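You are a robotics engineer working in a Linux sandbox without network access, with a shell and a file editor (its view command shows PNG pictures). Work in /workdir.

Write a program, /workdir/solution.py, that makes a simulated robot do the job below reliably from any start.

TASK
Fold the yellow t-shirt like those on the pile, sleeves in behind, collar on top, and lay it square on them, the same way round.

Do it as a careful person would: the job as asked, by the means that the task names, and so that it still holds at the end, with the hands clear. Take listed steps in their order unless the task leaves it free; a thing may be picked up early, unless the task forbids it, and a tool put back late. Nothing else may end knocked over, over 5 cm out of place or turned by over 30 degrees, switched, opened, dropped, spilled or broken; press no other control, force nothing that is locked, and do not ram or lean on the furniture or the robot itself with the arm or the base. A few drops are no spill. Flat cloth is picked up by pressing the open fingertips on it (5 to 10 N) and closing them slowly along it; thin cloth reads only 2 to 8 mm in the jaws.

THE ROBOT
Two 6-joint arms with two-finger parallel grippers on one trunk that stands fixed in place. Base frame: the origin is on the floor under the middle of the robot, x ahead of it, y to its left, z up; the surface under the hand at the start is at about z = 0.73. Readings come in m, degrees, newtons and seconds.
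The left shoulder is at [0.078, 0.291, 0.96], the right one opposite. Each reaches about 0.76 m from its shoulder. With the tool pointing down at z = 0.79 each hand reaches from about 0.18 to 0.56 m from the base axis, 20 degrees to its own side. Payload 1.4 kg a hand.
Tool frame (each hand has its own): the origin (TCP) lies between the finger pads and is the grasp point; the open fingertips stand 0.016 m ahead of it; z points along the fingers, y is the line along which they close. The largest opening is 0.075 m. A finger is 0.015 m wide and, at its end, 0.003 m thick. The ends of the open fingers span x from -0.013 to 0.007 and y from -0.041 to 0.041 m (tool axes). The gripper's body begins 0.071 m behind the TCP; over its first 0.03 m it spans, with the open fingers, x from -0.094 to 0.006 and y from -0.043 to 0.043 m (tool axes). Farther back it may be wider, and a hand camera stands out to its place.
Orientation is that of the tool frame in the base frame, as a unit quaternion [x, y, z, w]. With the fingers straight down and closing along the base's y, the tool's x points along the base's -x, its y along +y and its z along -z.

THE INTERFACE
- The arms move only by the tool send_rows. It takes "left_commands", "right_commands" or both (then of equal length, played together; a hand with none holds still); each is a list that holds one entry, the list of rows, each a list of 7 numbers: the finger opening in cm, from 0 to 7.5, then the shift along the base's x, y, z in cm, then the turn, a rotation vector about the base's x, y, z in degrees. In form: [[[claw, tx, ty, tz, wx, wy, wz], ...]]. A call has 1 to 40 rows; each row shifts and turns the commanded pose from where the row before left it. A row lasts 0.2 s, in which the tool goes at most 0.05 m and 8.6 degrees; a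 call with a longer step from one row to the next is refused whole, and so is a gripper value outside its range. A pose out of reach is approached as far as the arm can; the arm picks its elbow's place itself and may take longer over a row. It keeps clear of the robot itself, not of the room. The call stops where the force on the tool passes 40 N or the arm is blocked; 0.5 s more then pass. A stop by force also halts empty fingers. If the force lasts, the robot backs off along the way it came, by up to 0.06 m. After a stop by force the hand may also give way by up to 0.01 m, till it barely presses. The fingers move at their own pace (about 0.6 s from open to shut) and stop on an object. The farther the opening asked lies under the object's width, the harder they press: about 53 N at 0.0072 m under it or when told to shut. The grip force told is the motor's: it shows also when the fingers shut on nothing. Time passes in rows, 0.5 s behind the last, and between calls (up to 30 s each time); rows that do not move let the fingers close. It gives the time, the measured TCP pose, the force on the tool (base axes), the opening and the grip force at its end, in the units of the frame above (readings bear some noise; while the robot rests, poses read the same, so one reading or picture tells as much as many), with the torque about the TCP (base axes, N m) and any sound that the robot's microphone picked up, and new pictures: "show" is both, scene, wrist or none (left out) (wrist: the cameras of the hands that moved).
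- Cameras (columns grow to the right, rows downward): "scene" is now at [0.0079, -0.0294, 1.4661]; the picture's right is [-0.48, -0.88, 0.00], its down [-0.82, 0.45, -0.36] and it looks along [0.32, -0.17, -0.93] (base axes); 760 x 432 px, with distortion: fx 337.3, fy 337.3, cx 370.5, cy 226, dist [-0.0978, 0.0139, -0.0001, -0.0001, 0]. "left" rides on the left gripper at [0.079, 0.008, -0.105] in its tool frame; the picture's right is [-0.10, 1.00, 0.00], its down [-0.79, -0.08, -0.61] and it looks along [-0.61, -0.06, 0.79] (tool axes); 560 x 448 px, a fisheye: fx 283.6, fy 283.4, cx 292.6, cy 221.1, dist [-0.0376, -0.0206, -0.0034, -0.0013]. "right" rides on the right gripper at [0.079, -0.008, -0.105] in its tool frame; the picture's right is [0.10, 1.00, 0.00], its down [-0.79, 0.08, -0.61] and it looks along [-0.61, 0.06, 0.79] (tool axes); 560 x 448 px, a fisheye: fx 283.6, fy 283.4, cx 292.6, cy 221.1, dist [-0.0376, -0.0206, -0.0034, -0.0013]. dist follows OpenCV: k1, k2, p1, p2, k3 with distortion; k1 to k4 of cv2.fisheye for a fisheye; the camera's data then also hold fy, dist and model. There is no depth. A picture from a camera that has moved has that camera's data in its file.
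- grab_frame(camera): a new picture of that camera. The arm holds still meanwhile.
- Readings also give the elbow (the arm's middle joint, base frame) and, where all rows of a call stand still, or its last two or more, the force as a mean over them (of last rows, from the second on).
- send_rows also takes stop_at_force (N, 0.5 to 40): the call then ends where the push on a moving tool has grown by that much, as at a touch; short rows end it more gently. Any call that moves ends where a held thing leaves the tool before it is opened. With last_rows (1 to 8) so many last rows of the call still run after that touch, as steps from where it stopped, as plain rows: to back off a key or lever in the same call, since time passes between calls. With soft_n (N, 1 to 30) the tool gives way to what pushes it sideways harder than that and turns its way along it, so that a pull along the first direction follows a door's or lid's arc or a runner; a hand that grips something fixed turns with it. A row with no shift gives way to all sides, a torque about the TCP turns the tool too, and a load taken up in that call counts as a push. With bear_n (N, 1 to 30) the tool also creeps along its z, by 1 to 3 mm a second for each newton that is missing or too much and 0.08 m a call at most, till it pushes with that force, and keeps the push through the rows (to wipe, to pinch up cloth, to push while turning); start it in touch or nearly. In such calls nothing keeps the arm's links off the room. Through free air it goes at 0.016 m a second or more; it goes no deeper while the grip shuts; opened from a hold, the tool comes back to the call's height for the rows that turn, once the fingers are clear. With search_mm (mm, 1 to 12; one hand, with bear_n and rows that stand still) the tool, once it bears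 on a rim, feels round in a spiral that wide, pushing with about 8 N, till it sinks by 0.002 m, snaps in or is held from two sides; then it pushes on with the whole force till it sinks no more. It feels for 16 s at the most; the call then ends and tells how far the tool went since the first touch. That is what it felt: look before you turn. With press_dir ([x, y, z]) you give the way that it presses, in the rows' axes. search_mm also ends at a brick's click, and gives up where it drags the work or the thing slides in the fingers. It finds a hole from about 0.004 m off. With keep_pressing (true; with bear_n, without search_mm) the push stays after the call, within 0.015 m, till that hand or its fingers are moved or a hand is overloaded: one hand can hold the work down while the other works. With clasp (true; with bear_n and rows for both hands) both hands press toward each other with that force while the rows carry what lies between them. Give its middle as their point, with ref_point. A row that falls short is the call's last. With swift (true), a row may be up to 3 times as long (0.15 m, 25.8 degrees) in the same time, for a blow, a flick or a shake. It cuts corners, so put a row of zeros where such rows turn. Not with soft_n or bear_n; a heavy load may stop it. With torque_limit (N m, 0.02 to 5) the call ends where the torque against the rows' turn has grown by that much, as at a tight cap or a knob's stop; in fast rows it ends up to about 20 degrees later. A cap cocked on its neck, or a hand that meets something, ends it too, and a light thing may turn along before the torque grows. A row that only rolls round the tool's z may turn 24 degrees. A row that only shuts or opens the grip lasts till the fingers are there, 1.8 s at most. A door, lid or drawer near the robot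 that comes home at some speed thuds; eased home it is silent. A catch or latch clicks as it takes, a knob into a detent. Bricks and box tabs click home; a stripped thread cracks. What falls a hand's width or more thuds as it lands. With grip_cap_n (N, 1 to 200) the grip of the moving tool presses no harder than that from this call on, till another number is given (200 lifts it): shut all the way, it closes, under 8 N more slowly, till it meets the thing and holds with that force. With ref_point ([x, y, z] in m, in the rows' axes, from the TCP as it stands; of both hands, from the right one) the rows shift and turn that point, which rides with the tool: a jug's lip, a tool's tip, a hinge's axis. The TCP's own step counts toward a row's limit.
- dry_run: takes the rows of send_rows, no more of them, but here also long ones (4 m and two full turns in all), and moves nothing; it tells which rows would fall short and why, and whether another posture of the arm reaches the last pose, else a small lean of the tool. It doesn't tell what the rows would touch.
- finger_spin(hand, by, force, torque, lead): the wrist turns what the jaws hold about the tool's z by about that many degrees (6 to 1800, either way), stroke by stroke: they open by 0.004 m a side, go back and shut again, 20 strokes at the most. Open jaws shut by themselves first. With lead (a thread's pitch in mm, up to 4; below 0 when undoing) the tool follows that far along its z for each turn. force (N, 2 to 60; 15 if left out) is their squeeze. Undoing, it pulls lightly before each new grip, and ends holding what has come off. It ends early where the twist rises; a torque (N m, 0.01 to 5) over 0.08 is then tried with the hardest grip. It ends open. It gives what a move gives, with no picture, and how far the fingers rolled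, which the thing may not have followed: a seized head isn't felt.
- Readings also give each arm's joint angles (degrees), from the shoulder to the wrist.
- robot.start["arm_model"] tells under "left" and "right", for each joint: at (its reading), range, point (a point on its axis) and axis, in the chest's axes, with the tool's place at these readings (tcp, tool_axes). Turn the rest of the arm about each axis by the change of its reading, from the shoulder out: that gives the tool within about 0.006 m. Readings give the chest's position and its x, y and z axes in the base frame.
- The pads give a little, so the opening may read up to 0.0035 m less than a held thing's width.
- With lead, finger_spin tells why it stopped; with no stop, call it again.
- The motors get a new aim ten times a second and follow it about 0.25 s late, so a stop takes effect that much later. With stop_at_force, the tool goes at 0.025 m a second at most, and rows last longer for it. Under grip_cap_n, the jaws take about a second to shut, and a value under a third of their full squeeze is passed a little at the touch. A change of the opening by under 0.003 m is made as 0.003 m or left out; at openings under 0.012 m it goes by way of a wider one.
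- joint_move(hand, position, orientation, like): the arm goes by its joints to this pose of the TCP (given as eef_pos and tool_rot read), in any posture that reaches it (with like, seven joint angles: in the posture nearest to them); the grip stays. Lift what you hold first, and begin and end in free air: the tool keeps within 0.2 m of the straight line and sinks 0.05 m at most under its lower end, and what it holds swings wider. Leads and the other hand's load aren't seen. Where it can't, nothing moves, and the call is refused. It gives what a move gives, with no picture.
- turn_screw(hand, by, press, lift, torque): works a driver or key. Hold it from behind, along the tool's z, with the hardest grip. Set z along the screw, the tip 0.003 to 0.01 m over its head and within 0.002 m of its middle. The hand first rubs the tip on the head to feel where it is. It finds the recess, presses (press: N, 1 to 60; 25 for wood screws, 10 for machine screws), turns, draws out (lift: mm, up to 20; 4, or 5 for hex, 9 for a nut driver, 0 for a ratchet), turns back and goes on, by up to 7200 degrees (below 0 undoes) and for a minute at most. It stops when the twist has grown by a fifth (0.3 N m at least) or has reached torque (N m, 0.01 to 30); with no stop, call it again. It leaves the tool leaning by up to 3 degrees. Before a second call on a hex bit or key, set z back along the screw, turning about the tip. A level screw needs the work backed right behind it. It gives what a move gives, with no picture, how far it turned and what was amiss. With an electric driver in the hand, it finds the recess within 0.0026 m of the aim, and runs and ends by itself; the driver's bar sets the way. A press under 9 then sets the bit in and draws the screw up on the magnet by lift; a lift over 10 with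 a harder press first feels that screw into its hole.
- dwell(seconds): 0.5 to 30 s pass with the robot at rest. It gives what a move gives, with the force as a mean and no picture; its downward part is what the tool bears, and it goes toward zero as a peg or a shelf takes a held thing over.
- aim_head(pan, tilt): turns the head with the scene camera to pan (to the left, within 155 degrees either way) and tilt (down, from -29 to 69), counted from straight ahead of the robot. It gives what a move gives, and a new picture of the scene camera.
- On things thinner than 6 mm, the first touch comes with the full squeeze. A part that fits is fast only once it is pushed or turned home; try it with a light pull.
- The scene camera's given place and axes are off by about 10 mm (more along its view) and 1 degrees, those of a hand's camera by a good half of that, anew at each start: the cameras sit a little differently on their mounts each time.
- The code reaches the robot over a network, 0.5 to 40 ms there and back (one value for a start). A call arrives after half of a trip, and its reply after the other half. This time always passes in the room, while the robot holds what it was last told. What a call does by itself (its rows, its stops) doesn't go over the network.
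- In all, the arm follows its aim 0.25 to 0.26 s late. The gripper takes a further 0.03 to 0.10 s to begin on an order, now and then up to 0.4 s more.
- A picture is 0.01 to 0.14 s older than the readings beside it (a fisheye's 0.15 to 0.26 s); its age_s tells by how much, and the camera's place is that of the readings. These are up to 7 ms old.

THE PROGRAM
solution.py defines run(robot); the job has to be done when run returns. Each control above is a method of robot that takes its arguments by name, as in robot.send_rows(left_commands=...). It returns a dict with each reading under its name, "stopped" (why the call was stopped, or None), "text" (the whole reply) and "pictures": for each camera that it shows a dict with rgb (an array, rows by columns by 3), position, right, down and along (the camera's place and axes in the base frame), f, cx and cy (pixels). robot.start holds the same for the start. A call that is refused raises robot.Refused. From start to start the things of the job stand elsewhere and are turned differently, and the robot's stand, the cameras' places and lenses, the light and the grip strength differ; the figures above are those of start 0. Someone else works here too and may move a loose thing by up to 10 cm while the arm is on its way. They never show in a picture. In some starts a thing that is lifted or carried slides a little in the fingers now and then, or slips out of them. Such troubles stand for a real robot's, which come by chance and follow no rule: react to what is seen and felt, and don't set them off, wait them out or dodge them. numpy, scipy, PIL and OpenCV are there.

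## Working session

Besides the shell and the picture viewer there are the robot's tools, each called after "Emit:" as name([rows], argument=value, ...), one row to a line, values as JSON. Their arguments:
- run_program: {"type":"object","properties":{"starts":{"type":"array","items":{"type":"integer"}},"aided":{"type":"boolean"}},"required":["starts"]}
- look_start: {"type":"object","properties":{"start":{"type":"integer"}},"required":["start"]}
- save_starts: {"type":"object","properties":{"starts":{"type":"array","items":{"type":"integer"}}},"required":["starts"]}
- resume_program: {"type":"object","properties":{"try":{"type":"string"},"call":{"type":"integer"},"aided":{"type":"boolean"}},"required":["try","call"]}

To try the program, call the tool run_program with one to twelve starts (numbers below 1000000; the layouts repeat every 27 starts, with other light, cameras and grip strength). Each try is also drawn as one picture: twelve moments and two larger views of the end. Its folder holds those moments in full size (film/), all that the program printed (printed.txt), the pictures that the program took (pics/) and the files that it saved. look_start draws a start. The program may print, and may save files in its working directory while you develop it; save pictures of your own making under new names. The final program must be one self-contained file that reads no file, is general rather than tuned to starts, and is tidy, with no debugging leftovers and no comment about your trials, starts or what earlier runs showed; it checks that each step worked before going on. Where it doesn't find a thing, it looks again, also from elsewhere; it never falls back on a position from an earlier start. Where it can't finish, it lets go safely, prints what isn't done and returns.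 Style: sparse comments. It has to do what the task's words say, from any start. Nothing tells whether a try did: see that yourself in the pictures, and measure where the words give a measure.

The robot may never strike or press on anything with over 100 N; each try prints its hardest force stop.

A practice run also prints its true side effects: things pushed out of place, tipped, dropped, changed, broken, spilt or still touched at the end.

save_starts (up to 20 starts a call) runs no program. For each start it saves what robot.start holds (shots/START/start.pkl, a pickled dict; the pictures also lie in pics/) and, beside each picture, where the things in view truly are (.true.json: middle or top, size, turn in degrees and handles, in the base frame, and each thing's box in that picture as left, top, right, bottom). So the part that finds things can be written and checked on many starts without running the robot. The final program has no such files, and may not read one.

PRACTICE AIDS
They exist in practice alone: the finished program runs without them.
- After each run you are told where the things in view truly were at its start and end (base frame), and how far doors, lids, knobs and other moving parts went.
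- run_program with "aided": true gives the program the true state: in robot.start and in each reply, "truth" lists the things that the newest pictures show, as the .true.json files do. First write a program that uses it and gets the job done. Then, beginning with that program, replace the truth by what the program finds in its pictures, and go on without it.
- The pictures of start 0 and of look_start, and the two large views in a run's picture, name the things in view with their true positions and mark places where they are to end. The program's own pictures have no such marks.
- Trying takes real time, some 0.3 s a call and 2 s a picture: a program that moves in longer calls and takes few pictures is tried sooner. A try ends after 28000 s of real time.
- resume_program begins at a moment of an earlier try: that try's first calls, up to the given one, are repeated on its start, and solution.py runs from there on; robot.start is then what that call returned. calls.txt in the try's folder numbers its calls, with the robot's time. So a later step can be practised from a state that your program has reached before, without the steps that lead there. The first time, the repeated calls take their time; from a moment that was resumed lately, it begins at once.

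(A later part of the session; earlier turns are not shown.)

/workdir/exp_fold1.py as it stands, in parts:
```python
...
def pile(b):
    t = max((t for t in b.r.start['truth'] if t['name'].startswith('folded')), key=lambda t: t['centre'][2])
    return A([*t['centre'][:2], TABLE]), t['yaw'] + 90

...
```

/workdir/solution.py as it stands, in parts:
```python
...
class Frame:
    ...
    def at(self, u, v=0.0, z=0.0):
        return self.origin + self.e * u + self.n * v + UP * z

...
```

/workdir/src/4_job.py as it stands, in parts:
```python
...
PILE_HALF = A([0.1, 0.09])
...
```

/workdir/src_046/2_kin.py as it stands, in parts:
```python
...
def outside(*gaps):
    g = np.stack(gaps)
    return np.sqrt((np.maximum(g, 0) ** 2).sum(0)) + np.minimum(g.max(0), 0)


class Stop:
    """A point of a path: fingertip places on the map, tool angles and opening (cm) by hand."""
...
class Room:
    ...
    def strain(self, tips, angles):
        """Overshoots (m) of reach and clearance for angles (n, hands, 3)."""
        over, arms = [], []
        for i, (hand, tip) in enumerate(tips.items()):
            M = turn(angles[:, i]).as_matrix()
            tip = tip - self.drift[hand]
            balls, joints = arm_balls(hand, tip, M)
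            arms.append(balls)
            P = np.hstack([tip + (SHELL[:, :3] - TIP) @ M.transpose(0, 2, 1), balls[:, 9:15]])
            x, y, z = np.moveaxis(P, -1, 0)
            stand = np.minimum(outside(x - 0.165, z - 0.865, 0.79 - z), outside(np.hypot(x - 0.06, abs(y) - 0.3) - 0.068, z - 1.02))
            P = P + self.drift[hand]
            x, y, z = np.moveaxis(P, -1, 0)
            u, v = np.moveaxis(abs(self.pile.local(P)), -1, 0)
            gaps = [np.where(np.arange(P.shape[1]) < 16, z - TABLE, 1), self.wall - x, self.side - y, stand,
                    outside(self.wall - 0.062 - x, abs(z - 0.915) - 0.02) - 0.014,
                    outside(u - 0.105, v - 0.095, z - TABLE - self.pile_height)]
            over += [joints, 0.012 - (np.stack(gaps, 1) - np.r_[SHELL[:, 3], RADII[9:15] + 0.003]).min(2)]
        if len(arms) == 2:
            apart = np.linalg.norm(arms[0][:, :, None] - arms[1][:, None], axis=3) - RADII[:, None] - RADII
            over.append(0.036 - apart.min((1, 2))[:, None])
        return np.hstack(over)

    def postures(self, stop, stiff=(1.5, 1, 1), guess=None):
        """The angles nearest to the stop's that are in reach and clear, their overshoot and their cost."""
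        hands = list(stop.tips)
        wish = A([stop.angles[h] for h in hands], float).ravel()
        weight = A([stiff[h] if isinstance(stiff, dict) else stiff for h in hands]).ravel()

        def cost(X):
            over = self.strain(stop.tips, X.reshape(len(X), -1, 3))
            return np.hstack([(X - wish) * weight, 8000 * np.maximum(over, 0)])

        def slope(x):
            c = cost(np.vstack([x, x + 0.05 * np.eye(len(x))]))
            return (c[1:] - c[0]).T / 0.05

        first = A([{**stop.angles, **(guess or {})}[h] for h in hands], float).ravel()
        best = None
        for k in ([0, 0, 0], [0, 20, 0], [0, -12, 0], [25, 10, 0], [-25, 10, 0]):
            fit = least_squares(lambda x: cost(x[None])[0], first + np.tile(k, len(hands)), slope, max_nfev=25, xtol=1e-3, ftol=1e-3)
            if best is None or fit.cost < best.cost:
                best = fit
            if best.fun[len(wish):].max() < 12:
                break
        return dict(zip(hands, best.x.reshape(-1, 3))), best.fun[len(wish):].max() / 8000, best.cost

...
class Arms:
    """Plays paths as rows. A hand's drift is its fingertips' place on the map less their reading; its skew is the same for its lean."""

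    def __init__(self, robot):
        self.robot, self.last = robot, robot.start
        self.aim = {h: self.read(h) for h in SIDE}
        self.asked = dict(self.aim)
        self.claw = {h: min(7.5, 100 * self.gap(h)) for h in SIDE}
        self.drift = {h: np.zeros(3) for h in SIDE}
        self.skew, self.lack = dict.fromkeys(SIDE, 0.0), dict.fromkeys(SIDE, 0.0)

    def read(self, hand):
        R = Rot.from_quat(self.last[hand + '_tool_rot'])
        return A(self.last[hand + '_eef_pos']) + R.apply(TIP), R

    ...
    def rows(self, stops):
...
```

```bash
cd /workdir && cat src/3_see.py
```

```text
# ---------------------------------------------------------------- seeing

RES = 0.002
ORIGIN = A([0.08, -0.56])
GRID = ORIGIN + RES * np.stack(np.mgrid[:370, :660], -1)
HALF = [(0, 0.1505), (0.232, 0.15), (0.217, 0.187), (0.299, 0.238), (0.323, 0.2), (0.347, 0.157), (0.361, 0.122),
        (0.382, 0.069), (0.397, 0.051), (0.387, 0.031), (0.384, 0.012)]
OUTLINE = HALF + [(u, -v) for u, v in HALF[::-1]]
LENGTH, PRINT = 0.397, 0.269


def axes_of(cam):
    return A([cam['right'], cam['down'], cam['along']])


def project(cam, P):
    x, y, z = np.moveaxis((P - cam['position']) @ axes_of(cam).T, -1, 0)
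    k = cam['dist']
    if cam['model'] == 'fisheye':
        r = np.hypot(x, y) + 1e-12
        t = np.arctan2(r, z)
        scale = t * np.polyval([*k[3::-1], 1], t * t) / r
    else:
        z = np.maximum(z, 0.05)
        scale = np.polyval([k[4], k[1], k[0], 1], np.minimum((x * x + y * y) / z ** 2, 3)) / z
    return np.stack([cam['f'] * x * scale + cam['cx'], cam['fy'] * y * scale + cam['cy']], -1)


def fisheye_rays(cam, pixels):
    p = (pixels - [cam['cx'], cam['cy']]) / [cam['f'], cam['fy']]
    r = t = np.sqrt(dot(p, p)) + 1e-9
    for _ in range(8):
        t = r / np.polyval([*cam['dist'][3::-1], 1], np.minimum(t * t, 1.3))
    return np.hstack([p / r * np.sin(t), np.cos(t)]) @ axes_of(cam)


def morph(mask, kind, size):
    return cv2.morphologyEx(mask.astype('u1'), kind, np.ones((size, size), 'u1')) > 0


def colours(rgb):
    """Masks of the cloth, and of the green and red parts of its print."""
    r, g, b = np.moveaxis(cv2.GaussianBlur(np.ascontiguousarray(rgb), (0, 0), 0.7).astype('f4'), -1, 0)
    top, tint, size = np.maximum(r, g) + 12, np.log((r + 4) / (g + 4)), rgb.shape[0] // 5 | 1
    yellow = (np.minimum(r, g) - b) / top > 0.3
    plain = (yellow & (abs(tint - 0.15) < 0.2)).astype('f4')
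    usual = (cv2.blur(tint * plain, (size, size)) + 0.0015) / (cv2.blur(plain, (size, size)) + 0.01)
    inside = morph(yellow, cv2.MORPH_CLOSE, size)
    green = inside & (tint < usual - 0.27) & ((g - b) / top > 0.14)
    red = inside & (tint > np.maximum(usual + 0.27, 0.38)) & ((r - b) / top > 0.45)
    return morph(yellow | green | red, cv2.MORPH_CLOSE, 3), green, red


def largest(mask):
    """The mask without its lesser pieces."""
    _, label, stats, _ = cv2.connectedComponentsWithStats(mask.astype('u1'))
    area = np.r_[0, stats[1:, cv2.CC_STAT_AREA]]
    return (area > 0.3 * area.max())[label]


def pieces(mask, least):
    count, label, stats, _ = cv2.connectedComponentsWithStats(mask.astype('u1'))
    return [label == i for i in range(1, count) if stats[i, cv2.CC_STAT_AREA] * RES ** 2 > least]


def border(mask):
    """Places (row, column) half way between the pixels of a mask and their neighbours outside it."""
    return np.vstack([np.argwhere(mask[1:] != mask[:-1]) + [0.5, 0], np.argwhere(mask[:, 1:] != mask[:, :-1]) + [0, 0.5]])


def distance_field(mask):
    outer, inner = (cv2.distanceTransform(m.astype('u1'), cv2.DIST_L2, 0) for m in (~mask, mask))
    field = np.where(mask, 0.5 - inner, np.minimum(outer, 200) - 0.5) * RES
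    return lambda P: map_coordinates(field, ((P[:, :2] - ORIGIN) / RES).T, order=1, mode='nearest')


def drawn(shirt):
    corners = (A([shirt.at(u, v)[:2] for u, v in OUTLINE]) - ORIGIN)[:, ::-1] / RES
    return cv2.fillPoly(np.zeros(GRID.shape[:2], 'u1'), [np.round(corners * 16).astype('i4')], 1, shift=4) > 0


class Layer:
    """Edges on the map that a hand camera's edges of the same colour mask are matched with."""

    def __init__(self, colour, mask, height, blur, trusted=None):
        self.colour, self.field, self.z, self.blur = colour, distance_field(mask), TABLE + height, blur
        self.trusted = trusted or (lambda P: True)


class View:
    """The scene picture as seen from straight above, true for things of the given height."""

    def __init__(self, cam, height):
        self.height = height
        pixels = project(cam, np.dstack([GRID, np.full(GRID.shape[:2], TABLE + height)])).astype('f4')
        self.rgb = cv2.remap(np.ascontiguousarray(cam['rgb']), pixels[..., 0], pixels[..., 1], cv2.INTER_CUBIC)
        self.cloth, self.green, self.red = colours(self.rgb)

    def prints(self):
        """A frame for each print in view, at the middle of its green part."""
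        pots = [GRID[m].mean(0) for m in pieces(self.red, 2e-4)]
        found = []
        for m in pieces(morph(self.green, cv2.MORPH_DILATE, 3), 8e-4):
            plant = GRID[m & self.green].mean(0)
            pot = min(pots, key=lambda p: np.linalg.norm(p - plant), default=plant)
            if 0.025 < np.linalg.norm(plant - pot) < 0.07:
                found.append(Frame(plant, heading_of(plant - pot)))
        return found

    def garment(self, mark):
        """The cloth that bears this print."""
        cell = tuple(np.round((mark.origin[:2] - ORIGIN) / RES).astype(int))
        for m in pieces(morph(self.cloth, cv2.MORPH_OPEN, 3), 0.01):
            m = binary_fill_holes(m)
            if m[cell]:
                return m
        raise Unseen('no cloth is seen round the print')

    def sides(self, frame, mask, rows):
        """The left and right edges (v) of the cloth at these places along it (u)."""
        u, v = frame.local(GRID[mask]).T
        bands = [v[abs(u - row) < 0.004] for row in rows]
        return A([(b.max(), b.min()) if len(b) else (0, 0) for b in bands])

    def straightened(self, mark, mask, first, last):
        """The print's frame, set on the line midway between the cloth's sides."""
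        rows = np.linspace(first, last, 15)
        middle = self.sides(mark, mask, rows).mean(1)
        i, j = np.triu_indices(len(rows), 3)
        slope = np.median((middle[j] - middle[i]) / (rows[j] - rows[i]))
        return mark.moved(0, np.median(middle - slope * rows), np.degrees(slope))

    def print_layers(self, blur):
        return [Layer(1, self.green, self.height, blur), Layer(2, self.red, self.height, blur)]

    def wall(self, shirt):
        """The mat's far edge shows where the wall begins."""
        collar = shirt.at(LENGTH)
        level = np.log(np.median(self.rgb[:, abs(GRID[0, :, 1] - collar[1]) < 0.17, 0], 1) + 8.0)
        x, rise = GRID[2:-2, 0, 0], level[4:] - level[:-4]
        edges = x[(x > collar[0] + 0.006) & (x < collar[0] + 0.25) & (rise > 0.13)]
        return (edges[0] if len(edges) else collar[0]) + 0.017

    def flat_shirt(self, mark, folded=0):
        """The frame of a flat shirt (origin at the hem), the share of its outline that agrees, and its scale."""
        def open_part(uv):
            return (uv[:, 0] > 0.06) & (abs(uv[:, 1]) < 0.27) & (uv[:, 1] * folded < 0.045)

        model, frame = Frame((0.3, 0), 0), mark.moved(-PRINT)
        field = distance_field(drawn(model))
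        P = ORIGIN + RES * border(self.garment(mark))
        P = P[open_part(frame.local(P))]

        def misses(x):
            return np.r_[field(Frame(x[:2], x[2]).local(P) / x[3] + model.origin[:2]), (x[3] - 1) * (5 if folded else 0.2)]

        x = [*frame.origin[:2], frame.heading, 1]
        for scale in (0.01, 0.003):
            x = least_squares(misses, x, loss='soft_l1' if scale > 0.005 else 'cauchy', f_scale=scale, x_scale=[0.01, 0.01, 2, 0.02]).x
        frame = Frame(x[:2], x[2]).moved((x[3] - 1) * PRINT)
        rim = ORIGIN + RES * border(drawn(frame))
        return frame, np.mean(abs(distance_field(self.cloth)(rim[open_part(frame.local(rim))])) < 0.012), x[3]


def finger_ends(tip, R, gap):
    return tip + R.apply([[0.003, s * (gap / 2 + 0.0015), 0] for s in (-1, 1)])


def lens_shift(cam, tip, R, gap):
    """The hand camera's true place less its given one (tool axes), from the dark fingertips against the cloth."""
    red = cv2.GaussianBlur(np.ascontiguousarray(cam['rgb']), (0, 0), 0.6)[..., 0].astype('f4')
    ends, seen = finger_ends(tip, R, gap), []
    for col, row in np.round(project(cam, ends)).astype(int):
        patch = red[row - 45:row + 55, col - 45:col + 46]
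        dark = patch < 0.5 * (np.percentile(patch[:12], 30) + np.percentile(patch[-15:], 10))
        label = cv2.connectedComponents(dark.astype('u1'))[1]
        finger = np.argwhere(label == np.bincount(label[-1], dark[-1]).argmax())
        top = finger[:, 0].min()
        if top < 3:
            return None
        seen.append([col - 45 + finger[finger[:, 0] < top + 3, 1].mean(), row - 45 + top])
    rays = fisheye_rays(cam, A(seen))
    across = np.eye(3) - rays[:, :, None] * rays[:, None]
    shift = R.inv().apply(np.linalg.solve(across.sum(0), np.einsum('nij,nj->i', across, ends)) - cam['position'])
    return shift if np.linalg.norm(shift) < 0.035 else None


def locate(cam, tip, R, gap, layers, prior, doubt):
    """The fingertips' place and lean on the map less their readings, and the share of the picture's edges that agree."""
    prior = prior * [1, 1, 0]
    cloth, *prints = colours(cam['rgb'])
    masks = [binary_fill_holes(morph(largest(cloth), cv2.MORPH_CLOSE, 7)), *prints]
    ends = project(cam, finger_ends(tip, R, gap))
    middle, span = ends.mean(0), abs(ends[1, 0] - ends[0, 0]) / 2
    sets = []
    for layer in layers:
        pixels = border(masks[layer.colour])[::5, ::-1]
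        right, down = (pixels - middle).T
        free = ((down < -12) | (abs(right) > span + 25 + 0.8 * down)) & (down < 110)
        free &= np.hypot(pixels[:, 0] - cam['cx'], pixels[:, 1] - cam['cy']) < 0.93 * cam['f']
        rays = fisheye_rays(cam, pixels[free])
        reach = (layer.z - cam['position'][2]) / np.minimum(rays[:, 2], -1e-3)
        P = cam['position'] + prior + rays * reach[:, None]
        keep = (reach < 0.35) & (rays[:, 2] < -0.25) & (abs(layer.field(P)) < 0.1) & layer.trusted(P)
        sets.append((rays[keep], layer, np.hypot(layer.blur, 0.007 * reach[keep] / rays[keep, 2])))
    count = sum(len(rays) for rays, *_ in sets)
    if count < 25:
        return prior, 0.0, 0.0

    def misses(x):
        spin = Rot.from_rotvec(x[3:]).as_matrix()
        eye, out = tip + x[:3] + spin @ (cam['position'] - tip), []
        for rays, layer, blur in sets:
            rays = rays @ spin.T
            out.append(layer.field(eye + rays * (layer.z - eye[2]) / np.minimum(rays[:, 2:], -0.05)) / blur)
        return np.concatenate(out)

    spread = A([doubt, doubt, 0.003, 0.05, 0.05, 0.06])
    x = start = np.r_[prior, 0, 0, 0]
    for wide in (8, 3, 1.2):
        def cost(x):
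            m = misses(x)
            return np.r_[np.sign(m) * wide * np.sqrt(np.log1p((m / wide) ** 2) * 25 / count), (x - start) / spread]

        x = least_squares(cost, x, x_scale=spread, max_nfev=25, xtol=1e-4, ftol=1e-4).x
    locate.info = x, count  # DEBUG
    return x[:3], angles_of(Rot.from_rotvec(x[3:]) * R)[2] - angles_of(R)[2], np.mean(abs(misses(x)) < 1.5)
```

```bash
cd /workdir && sed -n 1,320p src/4_job.py
```

```text
# ---------------------------------------------------------------- the job

LOOKOUTS = [(0, 69, 0.33), (14, 69, 0.42), (-10, 64, 0.42)]  # head pan, head tilt, hands' distance from the middle
UPRIGHT, CARRYING, PUSHING = (1.5, 1, 30), (4, 3, 0.5), (6, 3, 2)  # how firmly yaw, tilt and lean are kept
PINCH_FORCE, SWEEP_FORCE, STROKE_FORCE = 8, 4, 2.5
CREASES = ((0.0705, 0.079), (0.0745, 0.0835))  # first and second side: from the middle, at the shoulder and at the hem
HALF_FOLD = 0.182  # from the hem
CARRY_GRIP = 0.11  # from the half fold
LAYING = ((-0.037, 0.11), (-0.017, 0.068), (0.005, 0.042), (0.003, 0.022))  # along and above the pile
STROKE = {'left': 0.013, 'right': 0.008}
PILE_HALF = A([0.1, 0.09])
NEAR_HOME = 0.034
STRETCHED = A([-0.008, -0.005, 0])  # the right arm falls short when it reaches across


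class Job:
    def __init__(self, robot):
        self.robot, self.arms = robot, Arms(robot)
        self.eye, self.lens = np.zeros(3), {h: np.zeros(3) for h in SIDE}
        self.room = self.scene = self.mark = self.home = self.upright_skew = None
        self.lookout = self.failures = 0
        self.todo = ['folding one side under', 'folding the other side under', 'folding the lower half under',
                     'laying the shirt square on the pile']

    # ---- looking

    def aim_head(self):
        pan, tilt, _ = LOOKOUTS[self.lookout]
        self.robot.aim_head(pan=pan, tilt=tilt)

    def look(self):
        """Parks the hands out of the way and takes a scene picture."""
        arms, wide = self.arms, LOOKOUTS[self.lookout][2]
        park = Stop({h: A([0.36, wide * s, 1.08]) for h, s in SIDE.items()}, dict.fromkeys(SIDE, (0, 50, 0)))
        if not arms.go([park], 'scene'):
            arms.go([Stop({h: arms.tip(h) + [-0.02, 0.03 * s, 0.02] for h, s in SIDE.items()}), park])
            arms.last = self.robot.grab_frame(camera='scene')
        self.scene = arms.last['pictures']['scene']
        arms.skew = dict.fromkeys(SIDE, 0.0)

    def view(self, height):
        return View(dict(self.scene, position=self.scene['position'] + self.eye), height)

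    def survey(self):
        """Finds the shirt, the pile and the wall; the shirt's size sets the scene camera's distance right."""
        self.eye = np.zeros(3)
        view = self.view(0.003)
        fits = [(*view.flat_shirt(mark), mark) for mark in view.prints()]
        if len(fits) < 2 or max(f[1] for f in fits) < 0.6:
            raise Unseen('the flat shirt and the pile are not both seen')
        shirt, _, scale, self.mark = max(fits, key=lambda f: f[1])
        self.eye = (self.scene['position'] - shirt.at(PRINT)) * (1 / scale - 1)
        view = self.view(0.003)
        shirt = view.flat_shirt(self.find(view))[0]
        pile = self.find_pile(~morph(drawn(shirt), cv2.MORPH_DILATE, 25))[0]
        self.room = Room(self.arms.drift, view.wall(shirt), pile)

    def find(self, view):
        """The print of the shirt being folded."""
        marks = view.prints()
        if self.room and marks:
            nearest = min(marks, key=self.room.pile.distance)
            if len(marks) > 1 or nearest.distance(self.room.pile) < 0.08:
                marks.remove(nearest)
        mark = min(marks, key=self.mark.distance, default=None)
        if mark is None or mark.distance(self.mark) > 0.3:
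            raise Unseen("the shirt's print is not seen")
        self.mark = mark
        return mark

    def find_pile(self, where=True):
        """The pile's frame (origin in its middle), its print and its layers."""
        self.find(self.view(0.01))
        view = self.view(PILE_HEIGHT - 0.002)
        mark = max(view.prints(), key=self.mark.distance, default=self.mark)
        if mark.distance(self.mark) < 0.12:
            raise Unseen('the pile is not seen')
        mask = view.garment(mark) & where & (np.linalg.norm(mark.local(GRID), axis=2) < 0.16)
        frame = view.straightened(mark, mask, -0.035, 0.075)
        far = np.percentile(frame.local(GRID[mask])[:, 0], 99.7)
        return frame.moved(far - 0.085, 0.002), mark, view.print_layers(0.002) + [Layer(0, mask, view.height, 0.012)]

    def cloth(self, height):
        """The places (u, v) that the shirt covers, seen from its print."""
        view = self.view(height)
        mark = self.find(view)
        return mark.local(GRID[view.garment(mark)]).T

    def picture(self, hand):
        cam = self.arms.last['pictures'].get(hand) or self.robot.grab_frame(camera=hand)['pictures'][hand]
        return cam, *self.arms.read(hand), self.arms.gap(hand)

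    def correct(self, hands, layers, most=0.04):
        """Sets the hands' drift from their cameras, which also shows whether the cloth is still where it was seen."""
        for hand in hands:
            cam, tip, R, gap = self.picture(hand)
            cam = dict(cam, position=cam['position'] + R.apply(self.lens[hand]))
            drift, skew, share = locate(cam, tip, R, gap, layers, self.arms.drift[hand], most / 3)
            note('locate', hand, drift - self.arms.drift[hand], share)  # DEBUG
            if share > 0.55 and np.linalg.norm(drift - self.arms.drift[hand]) < (0.085 if self.failures else most):
                trust = np.interp(share, [0.65, 0.9], [0, 0.9])
                self.arms.drift[hand] = drift * [1, 1, trust] + (tip - self.arms.aim[hand][0]) * [0.6, 0.6, 0]
                self.arms.skew[hand] = skew * trust
            elif self.failures < 2:
                raise Again('the cloth is not where it was seen')

    @staticmethod
    def flat_layers(view, shirt, folded):
        def open_side(P):
            return shirt.local(P)[:, 1] * folded < 0.02

        return [Layer(0, drawn(shirt), 0.004, 0.002, open_side)] + view.print_layers(0.003)

    def calibrate(self):
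        """Holds the fingers over plain cloth, to see where they are for their cameras and on the map."""
        view = self.view(0.003)
        shirt = view.flat_shirt(self.find(view))[0]
        angles, todo = dict.fromkeys(SIDE, (shirt.heading, 0, 0)), list(SIDE)
        for v, z, claw in ((0.095, 0.06, 5.0), (0.085, 0.04, 4.0)):
            over = Stop({h: shirt.at(0.075, v * s, z) for h, s in SIDE.items()}, angles, claw)
            self.arms.go(self.room.route([over]), 'wrist')
            for hand in list(todo):
                shift = lens_shift(*self.picture(hand))
                if shift is not None:
                    self.lens[hand] = shift
                    todo.remove(hand)
            if not todo:
                break
        note('lens', self.lens)  # DEBUG
        self.correct(SIDE, self.flat_layers(view, shirt, 0), 0.06)
        self.upright_skew = dict(self.arms.skew)

    # ---- gripping

    def pinch(self, tips, angles, opening, wanted=TWO_PLIES):
        """Presses the open fingers on the cloth and closes them slowly along it."""
        todo = list(tips)
        for left, press in ((2, PINCH_FORCE), (1, PINCH_FORCE + 2), (0, PINCH_FORCE + 4)):
            touch = {h: tips[h] + UP * 0.004 for h in todo}
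            self.arms.must([Stop(touch, angles, rows=2), Stop(touch, press=press, rows=2)])
            self.arms.feel(todo, press)
            path = [Stop(touch, press=press)]
            for i, claw in enumerate(np.arange(opening - 0.45, 1.2, -0.45)):
                path.append(Stop(touch, claw=claw, press=press + 0.3 * (i % 2 == 0)))
            self.arms.must(path + [Stop(touch, claw=0, press=press + 0.6)])
            todo = [h for h in todo if not self.arms.holds(h, wanted if left else ONE_PLY)]
            if not todo:
                return
            touch, wider = {h: touch[h] for h in todo}, min(7.5, opening + 1.2)
            above = {h: p + UP * 0.012 for h, p in touch.items()}
            self.arms.must([Stop(touch, claw=opening, press=2, rows=3), Stop(above, claw=wider, rows=2)])
            opening = wider
        raise Again('the fingers do not take the cloth')

    def lift(self, path, show=None):
        """Plays a path with cloth in both hands; where one has lost it, the other puts it back."""
        start = Stop({h: self.arms.tip(h) + UP * 0.01 for h in SIDE}, self.arms.angles(), step=0.02)
        if not (self.arms.go(path, show) and all(self.arms.holds(h) for h in SIDE)):
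            self.arms.go([start])
            raise Again('the shirt slipped from the fingers')

    def let_go(self, way=0.0):
        """Opens the fingers, draws them back along themselves, then up and apart."""
        arms, angles = self.arms, self.arms.angles()
        tips = {h: arms.tip(h) + way for h in SIDE}
        opening = Stop({h: tips[h] + UP * 0.002 for h in SIDE}, claw={h: max(3.0, arms.claw[h]) for h in SIDE}, rows=3)
        drawn_out = {h: tips[h] - arms.aim[h][1].apply([0, 0, 0.035]) for h in SIDE}
        clear = {h: A([min(p[0], self.room.wall - 0.14), p[1] + 0.1 * SIDE[h], p[2] + 0.06]) for h, p in drawn_out.items()}
        easy = {h: a * [1, 1, 0.3] for h, a in angles.items()}
        arms.go([opening] + self.room.route([Stop(drawn_out, angles, rows=2), Stop(clear, easy)], guess=angles))

    # ---- the sides

    def span(self, shirt, side, near):
        """Where along a crease to grip, and how far back the hands must go to pass the sill on their way up."""
        x, slope = shirt.at(0, side * 0.08)[0], shirt.e[0]
        room = (self.room.wall - 0.112 - x) / slope
        far = np.clip(room, np.clip(room + 0.022, 0.3, 0.33), 0.35)
        back = max(0, far - room)
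        return {'near': np.clip((0.236 + self.arms.drift[near][0] - x) / slope + back, 0.028, 0.07), 'far': far}, back

    def first_side(self, shirt):
        """The side to begin with, and where that fold should leave the shirt for the other side's."""
        middle = shirt.at(0.19)
        side = 1 if middle[1] < 0 else -1
        y = side * max(side * middle[1] + 0.02, 0)
        if side > 0:
            y = max(middle[1] + 0.02, min(y, self.room.pile.origin[1] - 0.29))
        shift = abs(y - middle[1])
        slack = np.degrees((shift - 0.015) / 0.17)
        x = np.clip(middle[0], min(0.4, self.room.wall - 0.262), self.room.wall - 0.262)
        x = min(x, middle[0] + 0.25 * shift)
        return side, Frame((x, y), shirt.heading - np.clip(shirt.heading, -slack, slack)).moved(-0.19)

    def fold_side(self, folded):
        """Lifts the shirt along a crease till the side hangs free, and lays it down again over that side."""
        arms, room, view = self.arms, self.room, self.view(0.003)
        shirt = view.flat_shirt(self.find(view), folded)[0]
        top, drag = (0.148, 0.015) if folded else (0.158, 0.025)
        side, goal = (-folded, shirt.moved(0, -folded * drag)) if folded else self.first_side(shirt)
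        near = 'left' if side > 0 else 'right'
        far = other(near)
        span, back = self.span(shirt, side, near)
        goal = goal.moved(-back if folded else -self.span(goal, side, near)[1])
        note('side', side, far, shirt.origin, shirt.heading, goal.origin, goal.heading, span, back)  # DEBUG
        yaw, opening, wide = dict.fromkeys(SIDE, 0.0), {near: 4.6, far: 4.0}, CREASES[abs(folded)]

        def crease(frame, v=0.0, z=0.0, taut=0.002, **options):
            tips = {far: frame.at(span['far'] + taut, side * (wide[0] + v) - 0.0025, z),
                    near: frame.at(span['near'] - taut, side * (wide[1] + v) - 0.0025, z)}
            angles = {far: (frame.heading + yaw[far], 32, 0), near: (frame.heading + yaw[near], -8, -side * 40)}
            return Stop(tips, angles, **options)

        both = room.postures(crease(goal, 0, 0.04, 0), {near: (2, 1, 1), far: (4, 1, 6)})[0]
        yaw = {h: both[h][0] - goal.heading for h in SIDE}
        stiff = {near: (8, 1, 1), far: (8, 1, 6)}
        stop = crease(shirt, taut=0)
        tips, upright = stop.tips, {h: (*a[:2], 0) for h, a in stop.angles.items()}
        hover = tips[far] + [-0.03, 0.02 * SIDE[far], 0.05]
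        aside = hover + [0.01, 0.13 * SIDE[far], 0.04]
        held = tips[near] + UP * 0.018
        layers = self.flat_layers(view, shirt, folded)

        # The hand at the hem grips first and leans away, to make room for the other arm.
        arms.must(room.route([Stop({near: tips[near] + UP * 0.03, far: aside}, upright, opening)], (3, 1, 3)), 'wrist')
        self.correct([near], layers[:1])
        angles = room.postures(Stop({near: tips[near]}, upright), (8, 1, 30))[0]
        arms.must([Stop({near: held}, angles)])
        self.pinch({near: tips[near]}, angles, opening[near])
        angles = room.postures(Stop({near: held, far: tips[far]}, stop.angles), {**stiff, far: (8, 1, 30)})[0]
        arms.must([Stop({near: held}, {near: angles[near] * [1, 1, 0.5]}, rows=2),
                   Stop({near: held, far: (aside + hover) / 2}, angles),
                   *room.route([Stop({near: held, far: hover}, angles, step=0.03)], stiff)], 'wrist')
        self.correct([far], layers, 0.06)
        angles = room.postures(Stop({near: held, far: tips[far]}, angles), {**stiff, far: (8, 1, 30)})[0]
        arms.must([Stop({near: held, far: tips[far] + UP * 0.018}, angles)])
        self.pinch({far: tips[far]}, angles, opening[far])

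        start, peak = crease(shirt.moved(-back)), crease(goal, -top - drag, top)
        rise = [Stop({h: p + (peak.tips[h] - p) * [f ** 1.3, f ** 1.3, f] for h, p in start.tips.items()},
                     peak.angles, step=0.025, rows=3 if f < 0.3 else 1) for f in (0.16, 0.45, 0.7, 1)]
        arc = ((0.012 - top, top - 0.004), (0.035 - top, top - 0.022), (-0.075, 0.085), (-0.035, 0.045), (-0.008, 0.022))
        fall = [crease(goal, v - drag, z, step=0.017) for v, z in arc] + [crease(goal, 0, 0.015, step=0.017)]
        room.route(rise + fall, stiff, arms.angles())
        self.lift(rise)
        arms.go(fall)
        self.let_go(goal.n * side * 0.008)
        self.look()
        return side

    def side_is_under(self, side):
        u, v = self.cloth(0.006)
        note('beyond', np.sum((v * side > 0.125) & (v * side < 0.2)) * RES ** 2 * 1e4)  # DEBUG
        return np.sum((v * side > 0.125) & (v * side < 0.2)) * RES ** 2 < 0.004

    # ---- the lower half

    def fold_half(self):
        """Lifts the middle of the strip and lays the chest over the lower half."""
        arms, room, view = self.arms, self.room, self.view(0.008)
        mark = self.find(view)
        mask = view.garment(mark)
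        strip = view.straightened(mark, mask, -0.22, 0.07).moved(HALF_FOLD - PRINT)
        note('strip', strip.origin, strip.heading, view.sides(strip, mask, [-0.16, -0.09, 0, 0.09, 0.16]))  # DEBUG
        edges = dict(zip(SIDE, np.median(view.sides(strip, mask, [-0.015, 0, 0.015]), 0)))

        def stop(u, z, apart=0.0, step=0.02, **options):
            tips = {h: strip.at(u + s * 0.0012, edges[h] + s * (apart - 0.022), z) for h, s in SIDE.items()}
            return Stop(tips, {h: (strip.heading - 90 * s, 28, 0) for h, s in SIDE.items()}, step=step, **options)

        tips, angles, opening = stop(0, 0).tips, room.postures(stop(0, 0), UPRIGHT)[0], 6.8
        approach = room.route([stop(0, 0.1, 0.07, 0.04, claw=opening)], guess=angles)
        arms.must(approach + [Stop(stop(0, 0.035).tips, angles)], 'wrist')
        self.correct(SIDE, view.print_layers(0.003) + [Layer(0, mask, view.height, 0.004)])
        self.pinch(tips, angles, opening, ALL_PLIES)

        x, top = [p[0] for p in tips.values()], 0.15
        ahead = min(0.15, room.wall - 0.11 - max(x))
        behind = min(0.13, min(x) - max(d[0] for d in arms.drift.values()) - 0.225)
        bend = min(ahead - 0.04, HALF_FOLD + 0.014 - behind)
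        rise = [stop(0, 0.03, rows=3), stop(0.3 * ahead, 0.65 * top), stop(0.7 * ahead, 0.93 * top), stop(ahead, top)]
        fall = [stop(u, z, step=0.018) for u, z in ((bend, top - 0.003), ((bend - behind) / 2, 0.57 * top), (-behind, 0.02))]
        note('half', ahead, bend, behind)  # DEBUG
        room.route(rise + fall, guess=angles)
        self.lift(rise)
        arms.go(fall)
        self.let_go(-strip.e * 0.008)
        self.look()

    def half_is_under(self, _):
        u, v = self.cloth(0.015)
        note('length', np.ptp(u[abs(v) < 0.07]))  # DEBUG
        return np.ptp(u[abs(v) < 0.07]) < 0.27

    # ---- the pile

    @staticmethod
    def carrying(frame, u, z, half, tilt, lean=35, **options):
        tips = {h: frame.at(u, s * half, z) for h, s in SIDE.items()}
        return Stop(tips, {h: (frame.heading, tilt[h], -s * lean) for h, s in SIDE.items()}, **options)

    def laying(self, pile, half, tilt):
        return [self.carrying(pile, u, PILE_HEIGHT + z, half, tilt, step=0.015) for u, z in LAYING]

    def effort(self, pile):
        """How awkward it is for both hands to stand over a pile here, the tilts that they need, and the right hand's lean."""
        room, path = Room(self.arms.drift, self.room.wall, pile), self.laying(pile, 0.049, dict.fromkeys(SIDE, 12))
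        high, low = (room.postures(stop, (3, 1.2, 0.7)) for stop in (path[1], path[-1]))
        return max(high[2], low[2]), {h: min(a[1], 28) for h, a in low[0].items()}, low[0]['right'][2]

    def pushing(self, pile, side, gap, z, **options):
        """The left hand's open fingers beside a pile, and what that posture costs."""
        stop = Stop({'left': pile.at(0, side * (PILE_HALF[1] + gap), z)}, {'left': (pile.heading + 90 * side, -12, 0)}, **options)
        stop.angles, _, cost = Room(self.arms.drift, self.room.wall, pile).postures(stop, PUSHING)
        stop.claw = {'left': np.interp(abs(stop.angles['left'][2]), [7, 12, 20], [7.5, 5, 3.5])}
        return stop, cost

    def shortfall(self, pile, bother=0):
        """How far the pile has to come to the right, and to turn, for the right hand to reach over it."""
        packet, turned = self.cloth(0.015)[1].max(), pile.heading - (self.home or pile).heading
```

```bash
cd /workdir && sed -n 320,600p src/4_job.py; cat src/5_debug.py
```

```text
        packet, turned = self.cloth(0.015)[1].max(), pile.heading - (self.home or pile).heading
        best = self.effort(pile)[0] - bother - (250 if self.home else 150), 0, 0
        note('effort', best)  # DEBUG
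        for d in np.arange(0.03, 0.2, 0.015):
            for angle in np.arange(0, min(350 * d, 27 + turned), 5):
                place, cost = pile.swung(-d, -angle), 2400 * d + 4 * angle + 200 * (d > NEAR_HOME)
                gap = min(self.mark.local(place.at(u, -PILE_HALF[1]))[1] for u in (-PILE_HALF[0], 0.03)) - packet
                if cost < best[0] and gap > 0.035 and place.distance(Frame((0.06, -0.3), 0)) < 0.82:
                    best = min(best, (cost + self.effort(place)[0] + 0.2 * self.pushing(place, 1, 0, 0.01)[1], d, angle))
        note('effort', best)  # DEBUG
        return (-best[1], -best[2]) if best[1] else None

    def push_pile(self, shift, angle, layers=None):
        """Slides the pile sideways by its foot, with both fingertips of the left hand."""
        arms, pile, side = self.arms, self.room.pile, -np.sign(shift)

        def stop(share, gap, z, **options):
            return self.pushing(pile.swung(shift * share, angle * share), side, gap, z, **options)[0]

        arms.must([stop(0, 0.045, 0.15), stop(0, 0.04, 0.06)], layers and 'wrist')
        if layers:
            self.correct(['left'], layers)
        self.home = self.home or pile
        low = 0.011 - np.clip(arms.read('left')[0][2] - arms.aim['left'][0][2], -0.012, 0.006)
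        for z in (low, low + 0.007):
            path = [stop(0, 0.03, z, step=0.02)] + [stop(share, -0.005, z, step=0.012) for share in (0, 0.33, 0.66, 1)]
            if arms.go(path + [stop(1, 0.025, 0.02, step=0.02), stop(1, 0.04, 0.15)]):
                break
            arms.go([stop(0, 0.04, 0.06)])
        self.room.pile = pile.swung(shift, angle)
        self.look()

    def bring_pile(self):
        """Brings the pile within both hands' reach and sets their drift there; gives its print."""
        arms, room = self.arms, self.room
        arms.drift['right'] = arms.drift['right'] + STRETCHED
        for left in (3, 2, 1, 0):
            room.pile, mark, layers = self.find_pile()
            push = self.shortfall(room.pile) if left else None
            note('pile', room.pile.origin, room.pile.heading, push)  # DEBUG
            if not push:
                tilt = self.effort(room.pile)[1]
                high, low = ([self.carrying(room.pile, u, PILE_HEIGHT + z, half, tilt, claw=1.5)]
                             for u, z, half in ((-0.03, 0.15, 0.07), (0, 0.06, 0.052)))
                arms.go(room.route(high + low, CARRYING), 'wrist')
                self.correct(SIDE, layers)
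                arms.skew = dict.fromkeys(SIDE, 0.0)
                arms.go(room.route(high, CARRYING))
                push = self.shortfall(room.pile, 100) if left else None
                if not push:
                    return mark
                note('pile again', push)  # DEBUG
                self.look()
            self.push_pile(*push, layers)

    def gather(self, packet, half, tilt, layers):
        """One finger comes down inside each side edge; the other sweeps in along the mat, under all layers."""
        arms, lean = self.arms, dict.fromkeys(SIDE, 0)
        inner = dict.fromkeys(SIDE, np.clip(0.044, half - 0.058, half - 0.04))

        def stop(hands, share=1.0, press=0.0, z=0.0, out=0.0, **options):
            tips, angles, claw = {}, {}, {}
            for h in hands:
                gap = np.interp(share, [0, 1], [0.016, min(0.075, half - inner[h] + 0.016)]) if share >= 0 else 0.01
                slant = np.interp(gap, [0.015, 0.056], [20, 11.5]) + lean[h]
                across, up, _ = unit(slant) * gap / 2
                lead = np.interp(share, [0, 0.35, 0.85, 1], [0.0036, 0.012, 0.012, 0])
                tips[h] = packet.at(0, SIDE[h] * (inner[h] + out + across - lead), 0.003 + z + up)
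                angles[h], claw[h] = (packet.heading, tilt[h], -slant * SIDE[h]), 100 * gap * (share >= 0)
            return Stop(tips, angles, claw, press, **options)

        arms.must(self.room.route([stop(SIDE, z=0.12, out=0.05)]) + [stop(SIDE, z=0.045, out=0.01)], 'wrist')
        self.correct(SIDE, layers)
        arms.skew = {h: (arms.skew[h] + self.upright_skew[h]) / 2 for h in SIDE}
        todo, press = list(SIDE), SWEEP_FORCE
        for left in (2, 1, 0):
            arms.must([stop(todo, z=0.03), stop(todo, rows=3), stop(todo, press=2, rows=2)])
            arms.feel(todo, 2)
            arms.must([stop(todo, press=press, rows=2)])
            arms.feel(todo, press)
            # The last stretch is shut in one go, from rest, so that the fingers squeeze fully.
            swept = arms.go([stop(todo, share, press) for share in np.linspace(1, 0.18, 10)])
            swept = swept and arms.go([stop(todo, share, press) for share in (0.09, 0, -1)])
            if swept:
                todo = [h for h in todo if not arms.holds(h, BOTH_HALVES if left else ONE_PLY)]
                if not todo:
                    return inner
            arms.go([stop(todo, 0.5, z=0.006, rows=3), stop(todo, z=0.02, out=0.004, rows=2), stop(todo, z=0.045)])
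            press += 1 if swept else -1
            for h in todo:
                inner[h] -= 0.011 * swept
                lean[h] -= 2 if swept else 4
            if swept and len(todo) == 1:
                held = other(todo[0])
                arms.go([Stop({held: arms.tip(held) + UP * 0.002}, {held: (packet.heading, tilt[held], -30 * SIDE[held])})])
        raise Again('the fingers do not take the folded shirt')

    def take_packet(self, tilt):
        """Lifts the folded shirt by both sides; gives the frame between the grips, half their distance and the tilts."""
        view, low = self.view(0.02), self.view(0.012)
        mark = self.find(view)
        mask = low.garment(mark)
        packet = low.straightened(mark, mask, -0.045, 0.06)
        u, v = packet.local(GRID[mask]).T
        packet = packet.moved((u[abs(v) < 0.06].min() + u.max()) / 2 - 0.1 + CARRY_GRIP)
        note('packet', packet.origin, packet.heading, low.sides(packet, mask, [-0.055, -0.03, 0, 0.03, 0.06]), np.ptp(u))  # DEBUG
        edges = low.sides(packet, mask, np.arange(-0.01, np.ptp(u) / 2 - 0.044, 0.005)) * [1, -1]
        steps = (np.maximum.accumulate(edges) - edges).max(0)
        peep = np.where(steps > 0.009, steps, 0) @ [1, -1]
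        note('peep', steps, peep)  # DEBUG
        left, right = np.median(edges[:5], 0) * [1, -1]
        packet, half = packet.moved(0, (left + right) / 2), (left - right) / 2
        over = self.carrying(packet, 0, 0.05, half, tilt, 12)
        tilt = {h: a[1] for h, a in self.room.postures(over, (30, 1, 30))[0].items()}
        inner = self.gather(packet, half, tilt, view.print_layers(0.003) + [Layer(0, mask, low.height, 0.006)])
        packet, half = packet.moved(0, (inner['left'] - inner['right']) / 2), sum(inner.values()) / 2 + 0.004
        back = min(-0.03, self.room.wall - 0.17 - packet.origin[0])
        rise = [self.carrying(packet, back * 0.3, 0.04, half, tilt, 30, rows=3),
                self.carrying(packet, back * 0.7, 0.1, half, tilt, step=0.025),
                self.carrying(packet, back, 0.17, half, tilt, step=0.025)]
        self.lift(self.room.route(rise, CARRYING), 'scene')
        return packet, back, half, tilt, peep

    def stack(self):
        """Sees where the hands are over the pile, then carries the folded shirt there and lays it down."""
        arms, room = self.arms, self.room
        on_mat = dict(arms.drift)
        try:
            mark = self.bring_pile()
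            on_pile, (_, tilt, lean) = dict(arms.drift), self.effort(room.pile)
        finally:
            arms.drift.update(on_mat)
        # Hands that lean unevenly set the cloth down a little aside.
        pile = room.pile.moved(0, -0.00035 * max(lean - 42, 0) - 0.00015 * room.pile.heading, -0.06 * room.pile.heading)

        packet, back, half, tilt, peep = self.take_packet(tilt)
        self.scene = arms.last['pictures']['scene']
        now = min(self.view(PILE_HEIGHT - 0.002).prints(), key=mark.distance, default=mark)
        note('pile print', now.distance(mark), now.heading - mark.heading)  # DEBUG
        if 0.015 < now.distance(mark) < 0.12:
            arms.go(room.route([self.carrying(packet, 0, 0.016, half, tilt, step=0.02)], CARRYING))
            raise Again('the pile has been moved')

        path = []
        for share in (0.33, 0.66, 1):
            frame = packet.moved(back).toward(pile.moved(LAYING[0][0]), share)
            path.append(self.carrying(frame, 0, 0.17, half, tilt, step=0.025))
            path[-1].tips = {h: p + (1 - share) * (on_pile[h] - arms.drift[h]) for h, p in path[-1].tips.items()}
        arms.drift.update(on_pile)
        arms.skew = dict.fromkeys(SIDE, 0.0)
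        path += self.laying(pile, half + 0.007, tilt)
        room.route(path, CARRYING, arms.angles())
        for _ in range(2):
            if arms.go(path):
                break
            path = path[-2:]
        angles = arms.angles()
        tips = {h: arms.tip(h) + UP * np.clip(2 * (arms.read(h)[0] - arms.aim[h][0])[2] - 0.006, 0, 0.02) for h in SIDE}

        def apart(v, z, **options):
            """The lower fingers keep their height as they open."""
            return Stop({h: tips[h] + pile.n * s * v + UP * (z + 0.012 * abs(unit(angles[h][2])[1])) for h, s in SIDE.items()},
                        angles, **options)

        away = room.route([apart(0.045, 0.002, rows=3), apart(0.06, 0.05), apart(0.06, 0.11)], guess=angles)
        arms.go([apart(0.012, 0, claw=3.0, rows=3)] + away)
        peek(self)  # DEBUG
        self.smooth(pile, tilt, np.clip(0.7 * peep, -0.018, 0.018))
        room.pile_height = 2 * PILE_HEIGHT
        self.look()

    def smooth(self, pile, tilt, shift):
        """Strokes the top layer outward from the middle, and by this shift over a hem that peeps out."""
        def stop(share, z, **options):
            frame = pile.moved(0.015, shift * (min(share, 1) - 0.5))
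            point = self.carrying(frame, 0, PILE_HEIGHT + z, 0.045, tilt, claw=0, **options)
            point.tips = {h: p + pile.n * SIDE[h] * STROKE[h] * share for h, p in point.tips.items()}
            return point

        path = [stop(3, 0.13), stop(0, 0.055), stop(0, 0.012, step=0.015), stop(0, 0.012, press=STROKE_FORCE, rows=2),
                stop(1, 0.012, press=STROKE_FORCE, step=0.005), stop(1, 0.045, step=0.012), stop(5, 0.13)]
        self.arms.go(self.room.route(path, CARRYING))

    def top_print(self):
        top = min(self.view(self.room.pile_height - 0.01).prints(), key=self.room.pile.distance, default=None)
        if top is None or top.distance(self.room.pile) > 0.15:
            raise Unseen('no print is seen on the pile')
        return top

    def check_stack(self):
        pile, top = self.room.pile, self.top_print()
        note('top', pile.local(top.origin), top.heading - pile.heading)  # DEBUG
        if any(mark.distance(pile) > 0.13 for mark in self.view(0.02).prints()):
            raise Unfinished('the shirt lies beside the pile')
        if top.distance(pile.moved(-0.008)) > 0.03 or abs(top.heading - pile.heading) > 25:
            raise Unfinished('the shirt does not lie square on the pile')

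    def return_pile(self):
        """Slides the pile back along the arc that leads to its old place."""
        for _ in range(3):
            pile, home = self.room.pile, self.home
            if pile.distance(home) < NEAR_HOME:
                return
            shift, turned = pile.local(home.origin)[1] - 0.005, home.heading - pile.heading
            angle = np.clip(2 * (heading_of(pile.local(home.origin)) - 90), turned - 12, turned + 12)
            if shift < 0.015:
                break
            before = self.top_print()
            self.push_pile(shift, np.clip(angle, -250 * shift, 250 * shift))
            after = self.top_print()
            self.room.pile = Frame(pile.origin + after.origin - before.origin, pile.heading + after.heading - before.heading)
            note('returned', home.local(self.room.pile.origin), self.room.pile.heading - home.heading)  # DEBUG
        if self.room.pile.distance(self.home) > 0.05:
            raise Unfinished('the pile is not back in its place')

    # ---- the whole

    def attempt(self, step, *args, check=None):
        """Where a step fails or finds things otherwise than seen, it lets go, looks again and begins anew."""
        for failures in range(4):
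            self.failures = failures
            try:
                result = step(*args)
                if check and not self.attempt(check, result):
                    raise Again('a fold did not take')
                return result
            except Again as why:
                note('AGAIN', why)  # DEBUG
                if failures == 3:
                    raise Unfinished(why)
                if isinstance(why, Unseen):
                    self.lookout = (self.lookout + 1) % len(LOOKOUTS)
                    self.aim_head()
                self.retreat()

    def retreat(self):
        if self.room and min(self.arms.tip(h)[2] for h in SIDE) < TABLE + 0.15:
            self.let_go()
        self.look()

    def work(self):
        self.aim_head()
        self.look()
        self.attempt(self.survey)
        self.attempt(self.calibrate)
        side = 0
        for _ in range(2):
            side = self.attempt(self.fold_side, side, check=self.side_is_under)
            self.todo.pop(0)
        self.attempt(self.fold_half, check=self.half_is_under)
        self.todo.pop(0)
        self.attempt(self.stack)
        self.attempt(self.check_stack)
        self.todo.pop(0)

    def tidy(self):
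        self.todo = ['sliding the pile back to its place']
        if self.home:
            self.attempt(self.return_pile)
        inspect(self)  # DEBUG


def run(robot):
    job = Job(robot)
    for part in (job.work, job.tidy):
        try:
            part()
        except (Unfinished, robot.Refused) as why:
            print(f"Not done: {', '.join(job.todo)} ({why})")
            job.retreat()


import time as _time, json as _json, sys as _sys
_T0 = _time.time()
np.set_printoptions(precision=3, suppress=True, linewidth=200)
def _fmt(v):
    if isinstance(v, np.ndarray): return str(v.round(3).tolist()).replace(', ', ',')
    if isinstance(v, dict): return ' '.join(k[0] + _fmt(x) for k, x in v.items())
    return '%.3f' % v if isinstance(v, float) else str(v)
def log(*a): print(*[_fmt(v) for v in a], file=open('log.txt', 'a'))
def note(tag, *a):
    if tag == 'locate' and hasattr(locate, 'info'):
        x, n = locate.info; return log('   locate', a[0][0], 'change', (a[1][:2] * 1000).round().astype(int), 'd', (x[:3] * 1000).round().astype(int), 'rot', np.degrees(x[3:]).round().astype(int), 'k %.2f n %d' % (a[2], n))
    log('  #' + tag, *a)
_go, _route, _N = Arms.go, Room.route, [0]
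_JOB = []
def _truth(L):
    T = L.get('truth') or []
    t = [t for t in T if t['name'] == 'yellow t-shirt']; p = [t for t in T if t['name'].startswith('folded')]
    if t and p:
        p.sort(key=lambda q: -q['centre'][2]); F = Frame(p[0]['centre'], p[0]['yaw'] + 90); t = t[0]
        if np.linalg.norm(F.local(A(t['centre']))) > 0.1: F = Frame((0, 0), 0)
        try: log('  #truth corners', F.local(A(t['corners'])), 'own', F.local(A(t['own_corners'])), 'neck', F.local(A(t['neck'])), 'top', t['top_z'], 'pile', [(q['centre'][:2], q['yaw'] + 90) for q in p])
        except Exception as e: log('  #truth', repr(e), str(t))
def _logged(s, stops, show=None):
    f = _sys._getframe(1)
    if f.f_code.co_name == 'must': f = f.f_back
    tag = f.f_code.co_name
    if tag == 'look': tag = 'look_' + f.f_back.f_code.co_name
    ok = _go(s, stops, show); L = s.last
    msg = '%-16s r%.0f t%.1f' % (tag[:16], _time.time() - _T0, L['time'])
    for h in SIDE:
        if any(h in k.tips for k in stops):
            p, R = s.read(h); want = [k.tips[h] for k in stops if h in k.tips][-1] - s.drift[h]
            msg += ' | %s %.3f %.3f %.3f (%d %d %d) e%s Fz %.0f g %.1f/%.0f' % (h[0], *p, *angles_of(R), _fmt(((p - want) * 1000).round().astype(int)), L[h + '_wrist_force'][2], L[h + '_finger_gap'] * 1000, L[h + '_finger_force'])
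    log(msg)
    for line in L['text'].split('\n'):
        if line and line.split(':')[0].split('_')[0] not in ('time', 'left', 'right', 'chest position', 'chest axes', 'head pan, tilt', 'stops so far') and 'joints allow' not in line and 'pictures' not in line and 'hardest' not in line: log('    !', line[:200])
    if show and type(s.robot).__name__ != 'Fake':
        from PIL import Image
        _N[0] += 1
        for name, c in L.get('pictures', {}).items():
            f = 'p%02d_%s_%s' % (_N[0], tag, name); d = {k: (v.tolist() if hasattr(v, 'tolist') else v) for k, v in c.items() if k != 'rgb'}
            if name in SIDE: d.update(tip=s.read(name)[0].tolist(), quat=L[name + '_tool_rot'], gap=s.gap(name), drift=s.drift[name].tolist(), lens=_JOB[0].lens[name].tolist())
            else: d.update(eye=_JOB[0].eye.tolist(), truth=L.get('truth'))
            Image.fromarray(c['rgb']).save(f + '.png'); _json.dump(d, open(f + '.json', 'w'))
        if show != 'wrist': _truth(L)
    return ok
def _routed(s, stops, *a, **k):
    _route(s, stops, *a, **k)
    for q in stops:
        o = s.strain(q.tips, A([[q.angles[h] for h in q.tips]]))[0]
        if o.max() > 0.004: log('      posture', _sys._getframe(1).f_code.co_name, q.tips, {h: A(v).round() for h, v in q.angles.items()}, 'bad %.3f' % o.max(), (['reach', 'close', 'q4', 'q6', 'table', 'wall', 'side', 'stand', 'sill', 'pile'] * len(q.tips) + ['arms'])[o.argmax()])
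    return stops
Arms.go, Room.route = _logged, _routed
_init = Job.__init__
def _made(s, robot):
    _init(s, robot); _JOB[:] = [s]
    k = VARIANT.get(round(robot.start['pictures']['scene']['f'], 2) if 'scene' in robot.start['pictures'] else 0, {}); s.__dict__.update(k); log('variant', str(k))
Job.__init__ = _made
def inspect(j):
    P = j.room.pile
    j.arms.go(j.room.route([Stop({'left': P.at(-0.02, 0.0, 0.22)}, {'left': (P.heading, -25, 0)}, 7.5)], (1, 1, 1)), 'wrist'); j.look()
def peek(j):
    j.look()
def snap(j):
    a = j.arms; ask = dict(a.asked); lack = dict(a.lack); rows = a.rows
    a.rows = lambda stops: {h: [[a.claw[h], 0, 0, 0, 0, 0, 0]] for h in SIDE}
    a.go([Stop({h: a.tip(h) for h in SIDE})], 'both'); del a.rows
```

```bash
cd /workdir && python3 - <<'E'
import re
def sub(f,a,b):
    t=open(f).read(); assert t.count(a)==1,(f,a); open(f,'w').write(t.replace(a,b))
sub('src/2_kin.py',"""            stand = np.minimum(outside(x - 0.165, z - 0.865, 0.79 - z), outside(np.hypot(x - 0.06, abs(y) - 0.3) - 0.068, z - 1.02))
""","""            stand = np.minimum(outside(x - 0.165, z - 0.865, 0.79 - z),
                               outside(np.hypot(x - 0.06, abs(y) - 0.3) - 0.068, z - 1.02))
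""")
sub('src/2_kin.py',"""            fit = least_squares(lambda x: cost(x[None])[0], first + np.tile(k, len(hands)), slope, max_nfev=25, xtol=1e-3, ftol=1e-3)
""","""            fit = least_squares(lambda x: cost(x[None])[0], first + np.tile(k, len(hands)), slope,
                                max_nfev=25, xtol=1e-3, ftol=1e-3)
""")
sub('src/2_kin.py','''    """Plays paths as rows. A hand's drift is its fingertips' place on the map less their reading; its skew is the same for its lean."""
''','''    """Plays paths as rows. Drift and skew are a hand's true place (on the map) and lean, less their readings."""
''')
sub('src/3_see.py',"""        for scale in (0.01, 0.003):
            x = least_squares(misses, x, loss='soft_l1' if scale > 0.005 else 'cauchy', f_scale=scale, x_scale=[0.01, 0.01, 2, 0.02]).x
""","""        for loss, scale in (('soft_l1', 0.01), ('cauchy', 0.003)):
            x = least_squares(misses, x, loss=loss, f_scale=scale, x_scale=[0.01, 0.01, 2, 0.02]).x
""")
sub('src/4_job.py',"""        stop = Stop({'left': pile.at(0, side * (PILE_HALF[1] + gap), z)}, {'left': (pile.heading + 90 * side, -12, 0)}, **options)
""","""        tip = pile.at(0, side * (PILE_HALF[1] + gap), z)
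        stop = Stop({'left': tip}, {'left': (pile.heading + 90 * side, -12, 0)}, **options)
""")
E
python3 build.py final && awk 'length>124' solution.py | wc -l && awk 'length>128' solution.py; python3 b.py && time python3 fake.py 14 3 | tail -5
```

```text
5
  #effort (np.float64(-193.241113182281), 0, 0)
  #packet [0.324,0.01,0.73] 1.055 [[0.093,-0.093],[0.091,-0.093],[0.096,-0.096],[0.098,-0.098],[0.101,-0.097]] 0.217
  #peep [0.0,0.002] 0.000
  #pile print 0.000 0.000
  #top [-0.044,-0.014] 2.870
real	0m12.957s
user	0m13.137s
sys	0m0.814s
```

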